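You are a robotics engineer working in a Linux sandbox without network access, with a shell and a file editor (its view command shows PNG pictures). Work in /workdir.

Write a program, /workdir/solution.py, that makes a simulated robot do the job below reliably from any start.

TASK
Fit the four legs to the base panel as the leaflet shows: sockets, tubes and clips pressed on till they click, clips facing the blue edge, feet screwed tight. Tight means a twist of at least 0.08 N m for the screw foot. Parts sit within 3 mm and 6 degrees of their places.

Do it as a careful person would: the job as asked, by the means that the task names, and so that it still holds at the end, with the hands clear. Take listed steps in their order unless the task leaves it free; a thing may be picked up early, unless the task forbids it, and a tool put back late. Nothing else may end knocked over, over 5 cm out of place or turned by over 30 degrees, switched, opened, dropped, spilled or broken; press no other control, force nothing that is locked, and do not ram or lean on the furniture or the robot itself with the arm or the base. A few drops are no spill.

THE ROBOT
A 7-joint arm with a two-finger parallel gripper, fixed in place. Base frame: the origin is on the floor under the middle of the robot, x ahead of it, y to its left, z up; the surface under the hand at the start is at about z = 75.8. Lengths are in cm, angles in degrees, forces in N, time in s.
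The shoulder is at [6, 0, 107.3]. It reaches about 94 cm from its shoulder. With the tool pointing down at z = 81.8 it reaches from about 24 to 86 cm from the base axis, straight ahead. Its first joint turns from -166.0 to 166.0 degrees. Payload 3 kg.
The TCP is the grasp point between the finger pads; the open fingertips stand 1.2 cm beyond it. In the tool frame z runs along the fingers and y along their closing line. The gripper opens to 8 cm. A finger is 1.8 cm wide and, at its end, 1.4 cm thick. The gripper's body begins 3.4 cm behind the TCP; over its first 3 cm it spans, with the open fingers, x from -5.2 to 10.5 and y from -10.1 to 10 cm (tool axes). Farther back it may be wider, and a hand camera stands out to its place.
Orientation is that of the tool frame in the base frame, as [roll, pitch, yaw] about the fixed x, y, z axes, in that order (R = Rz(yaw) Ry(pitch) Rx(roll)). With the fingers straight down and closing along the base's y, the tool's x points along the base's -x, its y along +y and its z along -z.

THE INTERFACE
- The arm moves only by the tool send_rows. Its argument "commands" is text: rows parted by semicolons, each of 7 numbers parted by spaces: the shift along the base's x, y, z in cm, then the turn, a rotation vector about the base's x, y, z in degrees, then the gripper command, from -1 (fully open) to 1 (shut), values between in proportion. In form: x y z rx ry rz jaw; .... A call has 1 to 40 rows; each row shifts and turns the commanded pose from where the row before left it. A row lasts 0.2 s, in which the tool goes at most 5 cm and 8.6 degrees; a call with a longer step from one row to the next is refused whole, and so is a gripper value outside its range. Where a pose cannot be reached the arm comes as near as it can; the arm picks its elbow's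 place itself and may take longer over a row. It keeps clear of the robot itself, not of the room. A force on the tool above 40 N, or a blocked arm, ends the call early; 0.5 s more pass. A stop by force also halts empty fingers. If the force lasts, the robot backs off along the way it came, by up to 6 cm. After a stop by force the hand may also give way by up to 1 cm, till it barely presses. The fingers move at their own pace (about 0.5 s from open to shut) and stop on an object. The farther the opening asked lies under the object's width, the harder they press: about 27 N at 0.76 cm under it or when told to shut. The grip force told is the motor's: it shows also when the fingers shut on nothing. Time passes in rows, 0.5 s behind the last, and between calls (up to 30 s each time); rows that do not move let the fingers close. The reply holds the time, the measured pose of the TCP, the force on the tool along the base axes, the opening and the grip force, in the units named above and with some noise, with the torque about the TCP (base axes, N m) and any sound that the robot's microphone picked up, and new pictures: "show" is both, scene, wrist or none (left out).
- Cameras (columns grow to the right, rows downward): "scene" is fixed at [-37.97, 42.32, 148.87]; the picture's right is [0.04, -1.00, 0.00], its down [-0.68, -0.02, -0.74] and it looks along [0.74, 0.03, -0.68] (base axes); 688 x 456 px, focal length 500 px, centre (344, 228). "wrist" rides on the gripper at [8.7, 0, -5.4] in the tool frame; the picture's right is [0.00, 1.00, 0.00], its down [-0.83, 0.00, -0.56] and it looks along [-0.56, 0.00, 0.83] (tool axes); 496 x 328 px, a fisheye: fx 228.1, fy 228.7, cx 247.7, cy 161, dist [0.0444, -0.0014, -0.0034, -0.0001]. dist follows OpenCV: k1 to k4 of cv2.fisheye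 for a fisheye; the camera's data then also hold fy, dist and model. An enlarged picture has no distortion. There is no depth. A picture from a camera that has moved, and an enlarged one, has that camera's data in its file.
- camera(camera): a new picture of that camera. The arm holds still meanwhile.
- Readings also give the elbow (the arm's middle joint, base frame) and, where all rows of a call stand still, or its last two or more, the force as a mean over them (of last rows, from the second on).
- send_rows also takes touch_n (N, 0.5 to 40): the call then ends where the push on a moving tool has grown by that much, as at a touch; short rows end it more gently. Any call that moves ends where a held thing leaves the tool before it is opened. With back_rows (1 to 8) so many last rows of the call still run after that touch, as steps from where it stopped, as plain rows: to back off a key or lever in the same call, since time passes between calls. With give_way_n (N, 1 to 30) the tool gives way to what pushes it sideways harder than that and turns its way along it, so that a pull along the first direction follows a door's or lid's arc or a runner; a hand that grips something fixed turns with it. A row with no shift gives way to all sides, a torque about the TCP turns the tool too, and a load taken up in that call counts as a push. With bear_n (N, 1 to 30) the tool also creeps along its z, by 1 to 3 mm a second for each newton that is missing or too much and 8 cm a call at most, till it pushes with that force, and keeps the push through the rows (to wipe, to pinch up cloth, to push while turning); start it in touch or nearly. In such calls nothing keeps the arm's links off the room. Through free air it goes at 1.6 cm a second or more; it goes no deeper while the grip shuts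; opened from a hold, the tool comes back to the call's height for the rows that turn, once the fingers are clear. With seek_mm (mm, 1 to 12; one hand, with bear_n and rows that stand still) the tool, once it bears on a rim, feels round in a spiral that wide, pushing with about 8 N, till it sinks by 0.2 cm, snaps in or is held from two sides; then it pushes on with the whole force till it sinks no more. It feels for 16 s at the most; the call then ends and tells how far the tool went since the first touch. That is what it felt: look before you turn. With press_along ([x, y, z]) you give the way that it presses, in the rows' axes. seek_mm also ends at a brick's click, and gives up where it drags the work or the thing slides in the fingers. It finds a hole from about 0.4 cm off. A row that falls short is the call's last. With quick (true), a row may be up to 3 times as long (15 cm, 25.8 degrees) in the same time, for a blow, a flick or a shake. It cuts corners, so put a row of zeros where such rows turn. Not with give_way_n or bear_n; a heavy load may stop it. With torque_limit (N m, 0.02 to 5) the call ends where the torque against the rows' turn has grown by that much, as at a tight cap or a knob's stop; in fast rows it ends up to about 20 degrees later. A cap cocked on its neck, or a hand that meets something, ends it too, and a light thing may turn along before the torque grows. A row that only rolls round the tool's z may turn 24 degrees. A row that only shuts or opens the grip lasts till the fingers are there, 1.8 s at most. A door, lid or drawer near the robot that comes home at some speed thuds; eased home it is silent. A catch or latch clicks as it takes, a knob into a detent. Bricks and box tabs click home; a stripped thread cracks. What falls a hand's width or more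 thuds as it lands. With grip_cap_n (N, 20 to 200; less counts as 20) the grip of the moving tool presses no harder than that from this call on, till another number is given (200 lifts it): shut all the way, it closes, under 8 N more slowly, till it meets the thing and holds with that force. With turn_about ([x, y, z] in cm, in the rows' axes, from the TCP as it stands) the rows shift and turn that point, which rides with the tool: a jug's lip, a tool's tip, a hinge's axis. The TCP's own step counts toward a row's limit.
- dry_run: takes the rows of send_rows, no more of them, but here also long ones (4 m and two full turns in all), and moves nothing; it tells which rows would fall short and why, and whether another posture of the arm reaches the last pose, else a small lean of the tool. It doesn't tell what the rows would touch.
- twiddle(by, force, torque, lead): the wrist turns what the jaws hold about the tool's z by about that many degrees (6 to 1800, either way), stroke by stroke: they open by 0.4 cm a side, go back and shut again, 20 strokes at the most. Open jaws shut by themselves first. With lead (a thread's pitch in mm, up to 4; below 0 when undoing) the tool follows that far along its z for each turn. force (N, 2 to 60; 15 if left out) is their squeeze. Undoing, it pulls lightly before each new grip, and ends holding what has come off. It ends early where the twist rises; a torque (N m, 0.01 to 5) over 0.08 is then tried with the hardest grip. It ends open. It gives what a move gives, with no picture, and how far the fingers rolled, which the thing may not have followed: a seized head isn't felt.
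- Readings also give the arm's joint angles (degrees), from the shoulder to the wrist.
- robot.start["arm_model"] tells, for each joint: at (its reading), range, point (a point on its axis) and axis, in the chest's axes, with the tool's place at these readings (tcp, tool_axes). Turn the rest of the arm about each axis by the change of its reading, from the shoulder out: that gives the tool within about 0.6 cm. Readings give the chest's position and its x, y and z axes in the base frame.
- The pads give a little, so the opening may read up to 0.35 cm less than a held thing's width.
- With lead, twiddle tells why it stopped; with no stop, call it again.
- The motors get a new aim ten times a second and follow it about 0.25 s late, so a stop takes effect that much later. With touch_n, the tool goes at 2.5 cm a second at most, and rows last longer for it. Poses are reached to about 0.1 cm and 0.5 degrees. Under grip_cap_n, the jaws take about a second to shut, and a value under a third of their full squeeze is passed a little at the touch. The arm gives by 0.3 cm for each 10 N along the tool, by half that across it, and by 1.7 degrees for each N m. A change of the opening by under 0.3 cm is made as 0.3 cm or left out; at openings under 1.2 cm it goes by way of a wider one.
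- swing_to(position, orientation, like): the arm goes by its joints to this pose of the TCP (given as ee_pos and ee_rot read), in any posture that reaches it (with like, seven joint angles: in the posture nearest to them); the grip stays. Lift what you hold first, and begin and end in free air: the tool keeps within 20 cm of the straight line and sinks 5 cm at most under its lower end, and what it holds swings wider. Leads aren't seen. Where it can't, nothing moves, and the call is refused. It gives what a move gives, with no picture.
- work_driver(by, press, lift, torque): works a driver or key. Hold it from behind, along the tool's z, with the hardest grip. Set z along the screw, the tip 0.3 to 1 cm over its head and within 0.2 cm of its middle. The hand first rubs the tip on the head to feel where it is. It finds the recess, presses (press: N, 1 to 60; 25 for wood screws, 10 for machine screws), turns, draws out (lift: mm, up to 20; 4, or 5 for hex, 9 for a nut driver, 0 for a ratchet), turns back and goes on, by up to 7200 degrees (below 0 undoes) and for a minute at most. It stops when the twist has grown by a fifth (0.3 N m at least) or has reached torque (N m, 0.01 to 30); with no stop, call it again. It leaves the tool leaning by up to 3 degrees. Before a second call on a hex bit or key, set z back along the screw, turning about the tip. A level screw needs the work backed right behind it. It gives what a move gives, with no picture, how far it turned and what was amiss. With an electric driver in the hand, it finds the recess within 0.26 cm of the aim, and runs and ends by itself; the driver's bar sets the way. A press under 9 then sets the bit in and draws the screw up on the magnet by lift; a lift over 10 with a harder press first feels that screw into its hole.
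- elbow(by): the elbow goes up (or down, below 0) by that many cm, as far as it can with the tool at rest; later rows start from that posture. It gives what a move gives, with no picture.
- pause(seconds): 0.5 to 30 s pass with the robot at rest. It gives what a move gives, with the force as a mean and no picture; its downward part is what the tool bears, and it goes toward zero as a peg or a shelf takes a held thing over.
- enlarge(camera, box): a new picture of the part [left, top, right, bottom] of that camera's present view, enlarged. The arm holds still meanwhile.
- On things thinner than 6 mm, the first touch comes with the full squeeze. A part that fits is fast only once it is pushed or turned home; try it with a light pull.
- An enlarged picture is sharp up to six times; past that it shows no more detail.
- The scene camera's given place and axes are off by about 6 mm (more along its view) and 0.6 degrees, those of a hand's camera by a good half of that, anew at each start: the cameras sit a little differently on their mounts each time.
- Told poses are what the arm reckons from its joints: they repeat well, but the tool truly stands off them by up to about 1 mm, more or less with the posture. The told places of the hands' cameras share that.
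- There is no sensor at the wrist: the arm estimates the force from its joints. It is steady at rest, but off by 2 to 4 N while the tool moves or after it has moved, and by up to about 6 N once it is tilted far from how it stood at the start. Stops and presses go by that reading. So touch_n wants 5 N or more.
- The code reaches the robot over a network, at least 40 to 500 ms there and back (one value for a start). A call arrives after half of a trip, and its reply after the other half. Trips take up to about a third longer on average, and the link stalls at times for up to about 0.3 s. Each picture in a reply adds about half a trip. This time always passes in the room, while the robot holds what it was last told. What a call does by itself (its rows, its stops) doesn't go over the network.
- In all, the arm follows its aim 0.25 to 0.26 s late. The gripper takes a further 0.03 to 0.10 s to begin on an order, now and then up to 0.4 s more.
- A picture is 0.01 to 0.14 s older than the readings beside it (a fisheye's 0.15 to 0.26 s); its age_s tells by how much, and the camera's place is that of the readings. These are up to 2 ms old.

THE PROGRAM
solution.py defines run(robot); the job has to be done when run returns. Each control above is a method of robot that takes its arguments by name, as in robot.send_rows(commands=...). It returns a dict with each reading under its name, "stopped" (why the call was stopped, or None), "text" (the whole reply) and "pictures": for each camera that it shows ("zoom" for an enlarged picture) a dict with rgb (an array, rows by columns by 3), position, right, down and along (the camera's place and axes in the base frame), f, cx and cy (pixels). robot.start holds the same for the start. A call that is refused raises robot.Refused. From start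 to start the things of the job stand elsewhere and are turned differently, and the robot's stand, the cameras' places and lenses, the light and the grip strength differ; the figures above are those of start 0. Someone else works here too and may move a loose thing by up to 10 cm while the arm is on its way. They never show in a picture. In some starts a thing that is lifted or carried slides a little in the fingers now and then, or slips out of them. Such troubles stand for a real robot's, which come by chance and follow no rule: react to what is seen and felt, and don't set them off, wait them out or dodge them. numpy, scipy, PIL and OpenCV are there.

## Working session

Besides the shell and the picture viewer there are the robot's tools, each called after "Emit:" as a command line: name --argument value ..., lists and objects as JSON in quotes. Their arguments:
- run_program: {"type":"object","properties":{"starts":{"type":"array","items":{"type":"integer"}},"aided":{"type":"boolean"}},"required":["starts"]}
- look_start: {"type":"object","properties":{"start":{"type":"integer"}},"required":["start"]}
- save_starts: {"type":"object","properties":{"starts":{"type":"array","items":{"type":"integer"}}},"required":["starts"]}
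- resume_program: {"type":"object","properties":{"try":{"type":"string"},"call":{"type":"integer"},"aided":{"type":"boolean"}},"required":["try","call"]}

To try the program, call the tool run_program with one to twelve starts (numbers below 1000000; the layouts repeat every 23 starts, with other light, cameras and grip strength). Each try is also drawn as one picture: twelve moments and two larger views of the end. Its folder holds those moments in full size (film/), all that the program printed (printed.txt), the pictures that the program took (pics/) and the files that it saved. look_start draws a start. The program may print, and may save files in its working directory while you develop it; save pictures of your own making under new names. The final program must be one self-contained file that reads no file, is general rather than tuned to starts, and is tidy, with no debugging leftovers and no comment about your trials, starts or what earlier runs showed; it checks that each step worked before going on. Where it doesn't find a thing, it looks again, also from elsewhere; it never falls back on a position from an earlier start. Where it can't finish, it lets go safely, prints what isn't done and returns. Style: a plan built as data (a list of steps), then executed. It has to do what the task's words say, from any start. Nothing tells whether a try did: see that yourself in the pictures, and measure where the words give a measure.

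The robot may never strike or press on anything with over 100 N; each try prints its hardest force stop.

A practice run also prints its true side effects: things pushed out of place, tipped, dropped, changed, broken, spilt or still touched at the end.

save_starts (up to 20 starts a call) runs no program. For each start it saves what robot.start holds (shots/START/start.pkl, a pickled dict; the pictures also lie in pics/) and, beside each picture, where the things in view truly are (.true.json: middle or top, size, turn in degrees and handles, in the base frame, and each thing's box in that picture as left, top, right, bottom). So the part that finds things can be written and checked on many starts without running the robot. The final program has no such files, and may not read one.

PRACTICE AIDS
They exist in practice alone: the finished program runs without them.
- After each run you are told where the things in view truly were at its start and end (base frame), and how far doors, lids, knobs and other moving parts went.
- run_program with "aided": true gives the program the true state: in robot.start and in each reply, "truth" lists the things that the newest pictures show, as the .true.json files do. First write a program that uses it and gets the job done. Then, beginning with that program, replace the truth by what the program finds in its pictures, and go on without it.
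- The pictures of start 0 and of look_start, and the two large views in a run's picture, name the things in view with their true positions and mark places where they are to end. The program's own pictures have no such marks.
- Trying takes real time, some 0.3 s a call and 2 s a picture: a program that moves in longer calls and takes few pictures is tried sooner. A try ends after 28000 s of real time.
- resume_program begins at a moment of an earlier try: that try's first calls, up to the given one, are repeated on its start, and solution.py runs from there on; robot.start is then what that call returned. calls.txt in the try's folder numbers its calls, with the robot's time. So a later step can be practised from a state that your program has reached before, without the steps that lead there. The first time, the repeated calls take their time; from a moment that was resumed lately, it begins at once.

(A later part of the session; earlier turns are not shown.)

View /tmp/m.png

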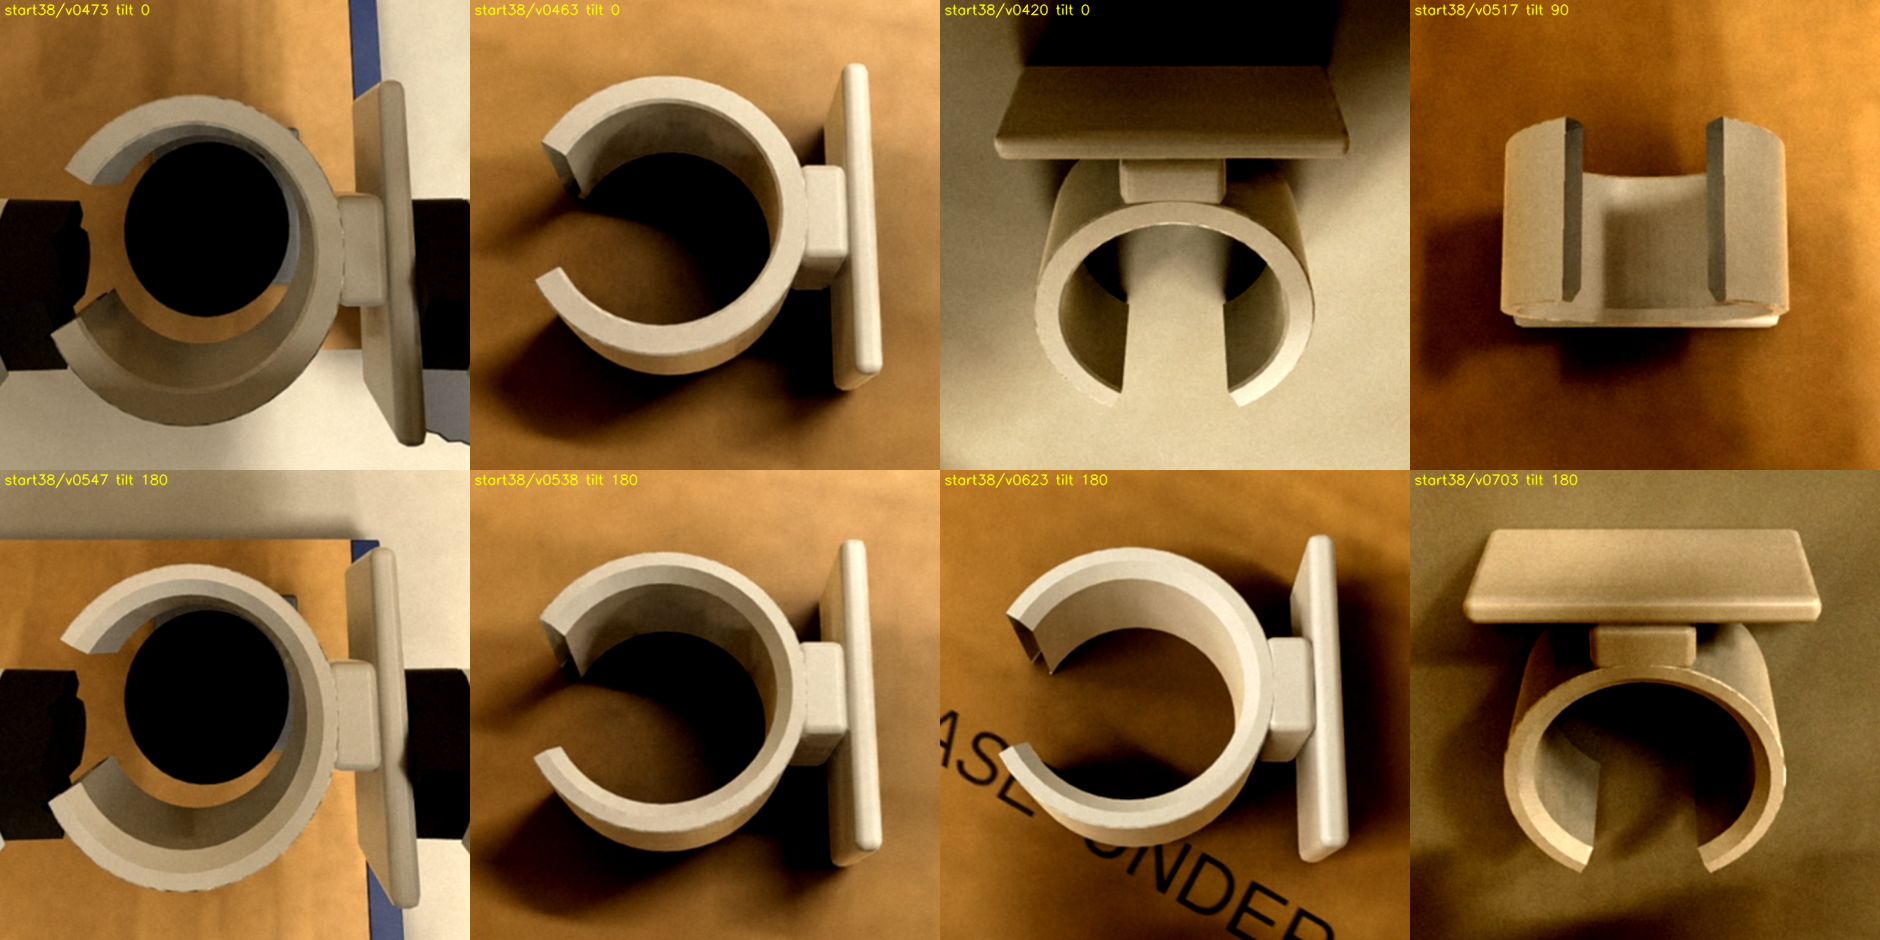

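```bash
cd /workdir; wc -l src/*.py dev/*.py; cat src/00_base.py src/10_shapes.py src/20_view.py
```

```text
   117 src/00_base.py
   223 src/10_shapes.py
   231 src/20_view.py
   121 src/30_fit.py
   216 src/35_find.py
   219 src/40_arm.py
   201 src/50_motion.py
   276 src/60_plan.py
   542 src/70_job.py
    47 dev/cal0.py
    37 dev/cal1.py
    75 dev/dbg.py
    11 dev/drop.py
    23 dev/e1.py
    21 dev/e2.py
    23 dev/e3.py
    42 dev/e4.py
    16 dev/e5.py
    54 dev/e6.py
    19 dev/e7.py
    31 dev/e8.py
     4 dev/ed.py
    62 dev/lib.py
     6 dev/maps.py
     8 dev/mont.py
    28 dev/probe.py
    19 dev/probe2.py
    19 dev/probe3.py
    28 dev/probe4.py
    39 dev/probe5.py
    20 dev/t_clip.py
    30 dev/t_dims.py
    14 dev/t_dump.py
    16 dev/t_ends.py
     9 dev/t_find.py
     8 dev/t_held.py
    17 dev/t_held2.py
    14 dev/t_ik.py
    87 dev/t_job.py
    27 dev/t_odd.py
    13 dev/t_panel.py
    24 dev/t_plan.py
    19 dev/t_slide.py
    82 dev/t_survey.py
    12 dev/truth.py
     6 dev/v_held.py
     9 dev/vm.py
    71 dev/x0.py
  3236 total
"""Fits four legs (socket, tube, clip, screw foot) to a base panel.

The hand camera is calibrated on the panel's holes, the table is surveyed, and a list of steps is
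worked off. Each step looks at its part, plans a grip, measures the part in the hand, fits it and
checks the result. Lengths are in cm, forces in N, angles in degrees; poses are 4 x 4 matrices.
"""
import heapq
import itertools
import math
from collections.abc import Callable
from contextlib import suppress
from dataclasses import dataclass, replace
from functools import cached_property, lru_cache

import cv2
import numpy as np
from scipy.ndimage import minimum_filter
from scipy.optimize import least_squares
from scipy.sparse.csgraph import dijkstra
from scipy.spatial import cKDTree
from scipy.spatial.transform import Rotation

TABLE_Z = 74.0
PANEL_Z = 75.8
X, Y, Z = np.eye(3)

# Panel frame: origin on its top, amid the legs; x leads away from the blue edge.
LEG_PLACES = np.array([[8.2, 15.0, 0], [8.2, -15.0, 0], [-8.2, 15.0, 0], [-8.2, -15.0, 0]])
PEG_PLACES = np.array([[a, b, 0] for a in (-1.6, 1.6) for b in (-1.6, 1.6)])
HOLE_PLACES = (LEG_PLACES[:, None] + PEG_PLACES).reshape(-1, 3)


class Trouble(Exception):
    """An action did not work out; the step may be tried again."""


class Refusal(Trouble):
    """The robot refused a call; nothing has moved."""


# A picture or a layout that defeats the arithmetic counts as trouble, too.
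SETBACKS = (Trouble, ArithmeticError, LookupError, ValueError, cv2.error)


# ---------------------------------------------------------------- geometry

def unit(v):
    v = np.asarray(v, float)
    return v / np.maximum(np.linalg.norm(v, axis=-1, keepdims=True), 1e-12)


def pose(position=(0, 0, 0), rotation=None):
    result = np.eye(4)
    result[:3, 3] = position
    if rotation is not None:
        result[:3, :3] = rotation
    return result


def shift(x=0.0, y=0.0, z=0.0):
    return pose((x, y, z))


def turn(axis, degrees):
    return pose(rotation=Rotation.from_rotvec(unit(axis) * math.radians(degrees)).as_matrix())


def twist(vector):
    """The pose for a shift and a rotation vector (radians)."""
    return pose(vector[:3], Rotation.from_rotvec(vector[3:6]).as_matrix())


def frame(position, z_axis, x_hint):
    z_axis = unit(z_axis)
    y_axis = unit(np.cross(z_axis, x_hint))
    return pose(position, np.column_stack([np.cross(y_axis, z_axis), y_axis, z_axis]))


def inverse(matrix):
    return np.linalg.inv(matrix)


def apply(matrix, points):
    return np.asarray(points, float) @ np.swapaxes(matrix[..., :3, :3], -1, -2) + (
        matrix[:3, 3] if matrix.ndim == 2 else matrix[..., None, :3, 3])


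def moved(matrix, offset):
    result = np.array(matrix)
    result[..., :3, 3] += offset
    return result


def heading(degrees):
    return np.array([math.cos(math.radians(degrees)), math.sin(math.radians(degrees)), 0.0])


def bearing(vector):
    return math.degrees(math.atan2(vector[1], vector[0]))


def angle_between(a, b):
    return np.degrees(np.arccos(np.clip(np.sum(unit(a) * unit(b), axis=-1), -1, 1)))


def roll_pitch_yaw(matrix):
    yaw = bearing(matrix[:3, 0])
    rest = turn(Z, -yaw) @ matrix
    return [bearing([rest[1, 1], -rest[1, 2]]), bearing([rest[0, 0], -rest[2, 0]]), yaw]


def difference(start, end):
    """Shift and rotation vector (degrees, base axes) that lead from one pose to another."""
    rotation = Rotation.from_matrix(end[:3, :3] @ start[:3, :3].T)
    return end[:3, 3] - start[:3, 3], np.degrees(rotation.as_rotvec())


# ---------------------------------------------------------------- shapes

class Solid:
    """A box, or a cylinder about its z, less any hollows."""

    def __init__(self, low, high, is_round=False, hollows=(), at=None):
        low, high = np.array(low, float), np.array(high, float)
        self.pose = (np.eye(4) if at is None else at) @ pose((low + high) / 2)
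        self.back = inverse(self.pose)
        self.half, self.is_round, self.hollows = (high - low) / 2, is_round, hollows

    def distance(self, points):
        local = np.abs(apply(self.back, points))
        if self.is_round:
            gaps = [np.hypot(local[..., 0], local[..., 1]) - self.half[0], local[..., 2] - self.half[2]]
        else:
            gaps = [local[..., axis] - self.half[axis] for axis in range(3)]
        distance = np.sqrt(sum(np.maximum(gap, 0) ** 2 for gap in gaps))
        distance += np.minimum(np.maximum.reduce(gaps), 0)
        for hollow in self.hollows:
            distance = np.maximum(distance, -hollow.distance(points))
        return distance

    def span(self, eye, rays):
        """How far along each ray the outer form is entered and left."""
        start, way = apply(self.back, eye), rays @ self.pose[:3, :3]
        way = np.where(np.abs(way) < 1e-9, 1e-9, way)
        first, second = (-self.half - start) / way, (self.half - start) / way
        enter, leave = np.minimum(first, second), np.maximum(first, second)
        if not self.is_round:
            return enter.max(-1), leave.min(-1)
        square = (way[..., :2] ** 2).sum(-1)
        middle = -(way[..., :2] @ start[:2]) / square
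        root = middle ** 2 - (start[:2] @ start[:2] - self.half[0] ** 2) / square
        reach = np.where(root > 0, np.sqrt(np.abs(root)), -1e6)
        return np.maximum(middle - reach, enter[..., 2]), np.minimum(middle + reach, leave[..., 2])

    def hit(self, eye, rays):
        enter, leave = self.span(eye, rays)
        gaps = [hollow.span(eye, rays) for hollow in self.hollows]
        for gap_start, gap_end in gaps * len(gaps):
            enter = np.where((gap_start <= enter) & (enter < gap_end), gap_end, enter)
        return np.where((enter < leave) & (leave > 0), enter, np.inf)

    def skin(self, spacing):
        """Points all over the surface."""
        ticks = [np.linspace(-h, h, int(np.ceil(2 * h / spacing)) + 1) for h in self.half]
        points = np.stack(np.meshgrid(*ticks, indexing="ij"), -1).reshape(-1, 3)
        points = points[(np.abs(points) > self.half - 1e-6).any(1)]
        if self.is_round:
            points[:, :2] = unit(points[:, :2]) * np.abs(points[:, :2]).max(1, keepdims=True)
        points = apply(self.pose, points)
        return points[self.distance(points) < 0.01]


def cylinder(radius, bottom, top, hollows=(), at=None):
    return Solid((-radius, -radius, bottom), (radius, radius, top), True, hollows, at)


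def rim(radius, z, at=(0, 0, 0), arc=(0, 360), spacing=0.3):
    """Points and tangents along a level circle."""
    count = max(8, int(math.radians(arc[1] - arc[0]) * radius / spacing))
    angles = np.radians(arc[0] + (arc[1] - arc[0]) * (np.arange(count) + 0.5) / count)
    c, s, zero = np.cos(angles), np.sin(angles), np.zeros(count)
    return np.column_stack([radius * c + at[0], radius * s + at[1], zero + z, -s, c, zero])


def line(start, end, spacing=0.3):
    start, end = np.array(start, float), np.array(end, float)
    count = max(2, int(np.linalg.norm(end - start) / spacing))
    points = start + (end - start) * ((np.arange(count) + 1) / (count + 1))[:, None]
    return np.hstack([points, np.tile(unit(end - start), (count, 1))])


def box_edges(low, high, spacing=0.3):
    corners = list(itertools.product(*zip(low, high)))
    return [line(a, b, spacing) for a, b in itertools.combinations(corners, 2)
            if sum(p != q for p, q in zip(a, b)) == 1]


class Shape:
    """Solids for clearance and sight, with the edges and round flanks that pictures show."""

    def __init__(self, name, solids, edges=(), flanks=(), shade="any"):
        self.name, self.solids, self.flanks, self.shade = name, solids, flanks, shade
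        self.edges = np.vstack(edges) if len(edges) else np.zeros((0, 6))
        corners = np.vstack([apply(solid.pose, solid.half * list(itertools.product((-1, 1), repeat=3)))
                             for solid in solids])
        self.bounds = Solid(corners.min(0), corners.max(0))
        self.middle = self.bounds.pose[:3, 3]

    def distance(self, points):
        return np.minimum.reduce([solid.distance(points) for solid in self.solids])

    def hit(self, eye, rays):
        return np.minimum.reduce([solid.hit(eye, rays) for solid in self.solids])

    @cached_property
    def skin(self):
        return np.vstack([solid.skin(0.6) for solid in self.solids])


SOCKET_HEIGHT, PEG_LENGTH, SOCKET_FLOOR = 3.9, 1.1, 1.5
TUBE_LENGTH, TUBE_RADIUS = 11.5, 1.55
CLIP_HEIGHT = 2.4
FOOT_HEIGHT, STEM_LENGTH = 5.2, 2.6
BLOCK_HEIGHT = 3.2

SOCKET = Shape(
    "socket",
    [Solid((-2.8, -2.8, PEG_LENGTH), (2.8, 2.8, SOCKET_FLOOR)),
     cylinder(2.05, SOCKET_FLOOR, SOCKET_HEIGHT, [cylinder(1.63, 1.0, 4.5), cylinder(1.8, 3.65, 4.5)])]
    + [cylinder(0.38, 0, PEG_LENGTH, at=pose(place)) for place in PEG_PLACES]
    + [Solid((2.0, -0.11, SOCKET_FLOOR), (2.5, 0.11, 3.0), at=turn(Z, a)) for a in (45, 135, 225, 315)],
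    box_edges((-2.78, -2.78, 1.17), (2.78, 2.78, 1.46))
    + [rim(2.04, SOCKET_HEIGHT), rim(1.8, SOCKET_HEIGHT), rim(1.63, 3.6, spacing=0.6)],
    [(2.04, SOCKET_FLOOR, SOCKET_HEIGHT)], "grey")

# The tube's threaded mouth is on top.
TUBE = Shape(
    "tube",
    [cylinder(TUBE_RADIUS, 0, TUBE_LENGTH, [cylinder(1.07, 8, 12), cylinder(1.23, TUBE_LENGTH - 0.16, 12)])],
    [rim(1.53, 0.05), rim(1.545, TUBE_LENGTH - 0.04), rim(1.07, TUBE_LENGTH - 0.16), rim(1.23, TUBE_LENGTH)],
    [(1.535, 0, TUBE_LENGTH)], "black")

# The clip's gap opens along its x; the plate is on the other side.
CLIP = Shape(
    "clip",
    [cylinder(2.04, 0, CLIP_HEIGHT, [cylinder(1.64, -1, 3), Solid((0, -0.93, -1), (3, 0.93, 3))]),
     Solid((-3.0, -2.3, 0), (-2.6, 2.3, CLIP_HEIGHT)), Solid((-2.6, -0.69, 0.3), (-1.9, 0.69, 2.1))],
    box_edges((-2.98, -2.28, 0.03), (-2.62, 2.28, 2.37))
    + [rim(radius, z, arc=(31, 329)) for radius in (1.64, 2.04) for z in (0, CLIP_HEIGHT)]
    + [line((1.42, side * 0.82, z), (1.77, side * 1.02, z), 0.12) for side in (-1, 1) for z in (0, CLIP_HEIGHT)],
    [(2.04, 0, CLIP_HEIGHT)], "white")

FOOT = Shape(
    "foot",
    [cylinder(0.85, 0, 0.25), cylinder(1.0, 0.25, STEM_LENGTH), cylinder(1.58, STEM_LENGTH, 4.0),
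     cylinder(2.65, 4.0, FOOT_HEIGHT - 0.05)],
    [rim(0.85, 0.03), rim(1.58, STEM_LENGTH + 0.03), rim(2.65, 4.0), rim(2.65, FOOT_HEIGHT - 0.1)],
    [(1.0, 0.3, STEM_LENGTH), (1.58, STEM_LENGTH, 4.0), (2.65, 4.0, FOOT_HEIGHT)], "black")

# The turns that leave a part as it was.
CLIP_FLIP = shift(z=CLIP_HEIGHT) @ turn(X, 180)
SYMMETRIES = {CLIP: [np.eye(4), CLIP_FLIP]} | {
    shape: [turn(Z, spin) for spin in range(0, 360, step)] for shape, step in ((SOCKET, 90), (TUBE, 10), (FOOT, 10))}

BLOCK = Shape(
    "block", [Solid((-14, -3.3, 0), (14, 3.3, BLOCK_HEIGHT))],
    box_edges((-14, -3.3, 0), (14, 3.3, BLOCK_HEIGHT), 0.6), shade="wood")

PANEL = Shape(
    "panel",
    [Solid((-14.3, -20, -1.8), (13.2, 20, 0)), Solid((-17.3, -1.5, -1.8), (-13.3, 1.5, 0.9))]
    + [Solid((12.1, y - 1.5, -1.8), (16.3, y + 1.5, 0.9)) for y in (-6.1, 6.1)])

HOLES = Shape("holes", [Solid((-4, -4, -1), (4, 4, 0))], [rim(0.41, 0, place, spacing=0.15) for place in PEG_PLACES])

# The leaflet leans back on its stand; its lower edge and its view from above make it out.
LEAN = shift(z=0.5) @ turn(Y, 30)
LEAFLET = Shape(
    "leaflet", [Solid((0, -21.2, 0), (0.3, 21.2, 30.2), at=LEAN), Solid((0, -21.2, 0), (19, 21.2, 0.4)),
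                Solid((7, -21.2, 0), (19, 21.2, 10))],
    [line(apply(LEAN, (0, *start)), apply(LEAN, (0, *end)), spacing) for start, end, spacing in (
        ((-6.3, 2.1), (-19.0, 2.1), 0.4), ((-6.3, 10.85), (-19.0, 10.85), 0.4), ((-6.3, 2.1), (-6.3, 10.85), 0.4),
        ((-19.0, 2.1), (-19.0, 10.85), 0.4), ((-21.0, 0.1), (21.0, 0.1), 1.0))])

# The room in the panel's frame: the table's top and what lies behind and beside it.
TABLE_X, TABLE_Y = (-21.0, 54.0), (-65.0, 65.0)
OVER_TABLE = Shape("table", [Solid((TABLE_X[0], TABLE_Y[0], -10), (TABLE_X[1], TABLE_Y[1], 100))])
WALLS = Shape("walls", [Solid((55, -150, -80), (80, 150, 150)), Solid((-150, -110, -80), (80, -74, 150))])


# The hand in the tool's frame, with room to spare and as the camera sees it. A finger's y counts from its pad.
FINGER = [((-0.9, 0, -0.9), (0.9, 1.5, 1.2)), ((-1.0, 0.4, -1.7), (1.0, 2.0, -0.9)),
          ((-1.1, 0.8, -3.4), (1.1, 2.6, -1.7))]
HAND_BODY = [
    Solid((-2.1, -10.1, -6.0), (2.1, 10.1, -3.4)), Solid((-3.0, -10.2, -11.5), (3.0, 10.2, -6.0)),
    Solid((-5.2, -2.2, -8.8), (-2.7, 2.2, -4.2)), Solid((7.5, -1.5, -8.3), (11.1, 1.5, -4.4)),
    Solid((3.0, -0.7, -10.3), (7.5, 0.7, -6.3)), Solid((-3.5, -9.1, -16.0), (3.5, 0, -10.0)),
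    cylinder(4.6, -14.0, -10.0), cylinder(5.0, -28.0, -14.0)]
SEEN_FINGER = [((-0.9, 0, -0.7), (0.9, 1.4, 0.95)), ((-1.0, 0.8, -1.7), (1.0, 2.2, -0.7)),
               ((-1.05, 1.15, -3.5), (1.05, 2.7, -1.7))]
SEEN_BODY = [Solid((-1.7, -10.1, -6.0), (1.7, 10.1, -3.45))]


def fingers(opening, boxes):
    return [Solid(*box, at=turn(Z, side) @ shift(y=opening / 2)) for side in (0, 180) for box in boxes]


# The hand camera in the tool's frame (right, down, along), and its fisheye lens.
CAMERA = pose((8.7, 0, -5.4), np.array([[0, 1, 0], [-0.827, 0, -0.562], [-0.562, 0, 0.827]]).T)


@dataclass(eq=False)
class Thing:
    shape: Shape
    pose: np.ndarray
    score: float = 1.0
    fitted: bool = False
    ends_known: bool = False
    failures: int = 0

    @property
    def middle(self):
        return apply(self.pose, self.shape.middle)

    @property
    def base(self):
        """The height of its lowest point."""
        return apply(self.pose, self.shape.skin)[:, 2].min()

    @property
    def stands_tall(self):
        return self.shape in (TUBE, FOOT) and self.pose[2, 2] > 0.9

    def distance(self, points):
        return self.shape.distance(apply(inverse(self.pose), points))

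    def hit(self, eye, rays):
        return self.shape.hit(apply(inverse(self.pose), eye), rays @ self.pose[:3, :3])


# ---------------------------------------------------------------- pictures

class View:
    """One picture with its camera. `mount` corrects the told place of the camera."""

    def __init__(self, picture, mount=None, tool=None, opening=8.0):
        self.rgb = np.asarray(picture["rgb"])
        self.told = pose(picture["position"], np.column_stack(
            [picture["right"], picture["down"], picture["along"]]))
        self.focal = float(picture["f"])
        self.centre = np.array([picture["cx"], picture["cy"]], float) - 0.3
        self.tool, self.opening = tool, opening
        self.set_mount(np.eye(4) if mount is None else mount)
        smooth = cv2.GaussianBlur(self.rgb.astype(np.float32), (0, 0), 0.8)
        self.log_rgb = np.log(smooth + 12.0)

    def set_mount(self, mount):
        self.camera = self.told @ mount
        self.eye = self.camera[:3, 3]

    def project(self, points):
        local = (points - self.eye) @ self.camera[:3, :3]
        return self.focal * local[..., :2] / np.maximum(local[..., 2:], 1e-3) + self.centre

    def depth(self, points):
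        return (points - self.eye) @ self.camera[:3, 2]

    def on_level(self, pixels, z):
        """Where the rays through these pixels meet the level z."""
        flat = (np.atleast_2d(pixels) - self.centre) / self.focal
        rays = np.column_stack([flat, np.ones(len(flat))]) @ self.camera[:3, :3].T
        return self.eye + rays * ((z - self.eye[2]) / np.minimum(rays[:, 2], -1e-3))[:, None]

    def inside(self, pixels, border=3):
        rows, columns = self.rgb.shape[:2]
        return ((pixels > border) & (pixels < [columns - 1 - border, rows - 1 - border])).all(-1)

    @cached_property
    def hand_depth(self):
        """The depth of the hand at each pixel; infinite where it is not in the picture."""
        rows, columns = self.rgb.shape[:2]
        pixels = np.stack(np.meshgrid(np.arange(2, columns + 2, 4), np.arange(2, rows + 2, 4)), -1)
        rays = np.dstack([(pixels - self.centre) / self.focal, np.ones(pixels.shape[:2])]) @ self.camera[:3, :3].T
        hand = Thing(Shape("hand", fingers(self.opening, SEEN_FINGER) + SEEN_BODY), self.tool)
        depth = minimum_filter(hand.hit(self.eye, rays), 2 * int(self.focal / 600 + 1) + 1)
        return depth.repeat(4, 0).repeat(4, 1)[:rows, :columns].astype(np.float32)

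    def shows(self, points):
        pixels, depth = self.project(points), self.depth(points)
        inside = self.inside(pixels) & (depth > 1)
        columns, rows = np.moveaxis(np.where(inside[..., None], pixels, 0).astype(int), -1, 0)
        return inside & (depth < self.hand_depth[rows, columns] - 0.1)

    @cached_property
    def gradient(self):
        """The slope of brightness or warmth at sharp edges; soft shadows are left out."""
        best = np.zeros(self.rgb.shape[:2] + (2,), np.float32)
        for image in (self.log_rgb[..., 0], 0.8 * cv2.GaussianBlur(warmth(self.log_rgb), (0, 0), 0.7)):
            fine = np.dstack([cv2.Scharr(image, -1, 1, 0), cv2.Scharr(image, -1, 0, 1)]) / 32
            soft = cv2.GaussianBlur(fine, (0, 0), 3.0)
            share = ((fine - soft) * fine).sum(-1) / ((fine ** 2).sum(-1) + 1e-9)
            fine *= np.clip(1.8 * share, 0, 1)[..., None]
            best = np.where(((fine ** 2).sum(-1) > (best ** 2).sum(-1))[..., None], fine, best)
        return best

    @cached_property
    def faint(self):
        """The slope at which an edge counts by half."""
        return 0.006 + 4 * float(np.median(np.linalg.norm(self.gradient, axis=-1)))

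    @cached_property
    def neutral(self):
        """The warmth of the bare table."""
        light = self.log_rgb[::4, ::4, 2]
        return float(np.percentile(warmth(self.log_rgb[::4, ::4])[light > np.percentile(light, 75)], 30))

    def strength(self, slope):
        return slope ** 2 / (slope ** 2 + self.faint ** 2)

    @cached_property
    def edge_maps(self):
        """Nearness to edges, for 16 directions from dark to light and then for 8 of either sense."""
        size = np.linalg.norm(self.gradient, axis=-1) + 1e-9
        strength = self.strength(size) * np.isinf(self.hand_depth)
        maps = []
        for degrees in np.arange(16) * 22.5:
            along = np.maximum(self.gradient @ heading(degrees)[:2].astype(np.float32) / size, 0)
            edges = (255 * strength * np.clip(9 * along - 7.7, 0, 1)).astype(np.uint8)
            maps.append(cv2.GaussianBlur(cv2.dilate(edges, np.ones((2, 2))), (0, 0), 0.9))
        return np.array(maps + [np.maximum(maps[index], maps[index + 8]) for index in range(8)])


def sample(image, pixels):
    """Bilinear samples of an image at an array (rows, columns, 2) of places."""
    return cv2.remap(image, np.asarray(pixels, np.float32), None, cv2.INTER_LINEAR,
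                     borderMode=cv2.BORDER_REPLICATE)


class Grid:
    """A level map; its rows run along the x of `origin` and its columns along the y."""

    def __init__(self, origin, x_range, y_range, step):
        self.origin, self.step = origin, step
        self.xs, self.ys = np.arange(*x_range, step), np.arange(*y_range, step)
        self.local = np.stack(np.meshgrid(self.xs, self.ys, [0.0], indexing="ij"), -1)[:, :, 0]

    def points(self, z):
        points = apply(self.origin, self.local)
        points[..., 2] = z
        return points

    def place(self, row, column, z):
        return np.append(apply(self.origin, self.local[row, column])[:2], z)


def warmth(log_rgb):
    """High on wood, low on blue and whatever the brightness."""
    return log_rgb[..., 0] - log_rgb[..., 2]


def correlate(image, kernel):
    return cv2.filter2D(image.astype(np.float32), -1, kernel.astype(np.float32),
                        borderType=cv2.BORDER_CONSTANT)


def kernel_axes(radius, step, degrees=0.0):
    """Coordinates along and across a heading for the cells of a square kernel."""
    ticks = np.arange(-round(radius / step), round(radius / step) + 1) * step
    x, y = np.meshgrid(ticks, ticks, indexing="ij")
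    c, s, _ = heading(degrees)
    return c * x + s * y, c * y - s * x


def averaging(mask):
    return mask / max(mask.sum(), 1)


def guess_panel(view):
    """Rough pose of the panel, a wooden oblong with a blue edge, and how well it matches."""
    grid = Grid(np.eye(4), (-50, 110), (-100, 110), 0.5)
    points = grid.points(PANEL_Z)
    pixels = view.project(points)
    seen = view.inside(pixels) & (view.depth(points) > 5)
    colour = sample(view.log_rgb, pixels)
    reach = np.hypot(points[..., 0], points[..., 1])
    near = seen & (reach > 35) & (reach < 90)
    if near.sum() < 500:
        return None, 0.0
    tone, light = warmth(colour), colour.mean(-1)
    neutral = np.percentile(tone[near & (light > np.percentile(light[near], 60))], 30)
    wood = np.clip((tone - neutral - 0.2) / 0.2, 0, 1) * seen
    blue = np.clip((neutral - tone - 0.15) / 0.2, 0, 1) * seen
    best = (None, 0.0)
    for degrees in range(-180, 180, 4):
        u, v = kernel_axes(29, grid.step, degrees)
        top = (abs(u) < 13) & (abs(v) < 19.5)
        rim = (abs(u + 0.5) < 17.5) & (abs(v) < 23.5) & ((abs(u + 0.5) > 14.5) | (abs(v) > 21))
        edge = (abs(u + 14) < 1.0) & (abs(v) < 20)
        score = correlate(wood, averaging(top) - averaging(rim)) + correlate(blue, averaging(edge))
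        score[(reach < 30) | (reach > 90)] = 0
        row, column = np.unravel_index(score.argmax(), score.shape)
        if score[row, column] > best[1]:
            best = (pose(grid.place(row, column, PANEL_Z)) @ turn(Z, degrees), float(score[row, column]))
    return best


def dark_dots(view):
    """Middles (pixels) of the small dark spots on wood."""
    size = max(9, int(view.focal * 2.4 / (view.eye[2] - PANEL_Z)) | 1)
    around = cv2.medianBlur(view.rgb, size).astype(np.float32) + 1
    ratio = view.rgb[..., 0] / around[..., 0]
    spots = (ratio < 0.62) & (around[..., 0] > 1.3 * around[..., 2])
    count, labels, stats, _ = cv2.connectedComponentsWithStats(spots.astype(np.uint8))
    dots = []
    for label in range(1, count):
        if 4 < stats[label, cv2.CC_STAT_AREA] < 0.3 * size * size:
            rows, columns = np.nonzero(cv2.dilate((labels == label).astype(np.uint8), np.ones((3, 3))))
            weight = np.clip((0.85 - ratio[rows, columns]) / 0.3, 0, 1)
            dots.append([np.average(columns, weights=weight), np.average(rows, weights=weight)])
    return np.array(dots).reshape(-1, 2)


def match_holes(view, guess):
    """The panel pose near a guess that explains the most dark dots as holes, and their number."""
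    pixels = dark_dots(view)
    best = (guess, 0, 0.0)
    for depth in (-1.0, 0.0, 1.0) if len(pixels) >= 6 else ():
        dots = view.on_level(pixels, PANEL_Z + depth) - depth * Z
        tree = cKDTree(dots)
        for degrees in np.arange(-12, 12.1, 1.0):
            turned = guess @ turn(Z, degrees)
            holes = apply(turned, HOLE_PLACES)
            offsets = (dots[:, None] - holes).reshape(-1, 3)
            offsets = offsets[np.linalg.norm(offsets, axis=1) < 8]
            if len(offsets):
                misses = tree.query(holes + offsets[:, None])[0]
                votes = np.clip(1.2 - misses / 0.6, 0, 1).sum(1)
                top = votes.argmax()
                if votes[top] > best[2]:
                    best = (moved(turned, offsets[top]), int((misses[top] < 0.6).sum()), votes[top])
    return best[:2]


def calibrate(views, panel):
    """Camera mount and panel pose from the holes in several views, the residual and the count."""
    dots = [dark_dots(view) for view in views]
    state = np.zeros(10)

    def place(values):
        for view in views:
            view.set_mount(twist(values[:6]))
        return panel @ twist([*values[6:9], 0, 0, values[9]])

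    def residuals(values, pairs):
        holes = apply(place(values), HOLE_PLACES)
        errors = [(view.project(holes[index]) - pixels).ravel() for view, index, pixels in pairs]
        return np.concatenate(errors + [values[:3] * 0.3, values[3:6] * 15, values[8:9] * 40])

    for gate in (1.2, 0.5, 0.2):
        holes = apply(place(state), HOLE_PLACES)
        pairs = []
        for view, pixels in zip(views, dots):
            if len(pixels):
                distance, nearest = cKDTree(view.on_level(pixels, holes[0, 2])).query(holes)
                pairs.append((view, np.nonzero(distance < gate)[0], pixels[nearest[distance < gate]]))
        solution = least_squares(residuals, state, loss="soft_l1", f_scale=0.3, args=(pairs,))
        state = solution.x
    used = sum(len(index) >= 6 for _, index, _ in pairs)
    return twist(state[:6]), place(state), float(np.std(solution.fun)), used
```

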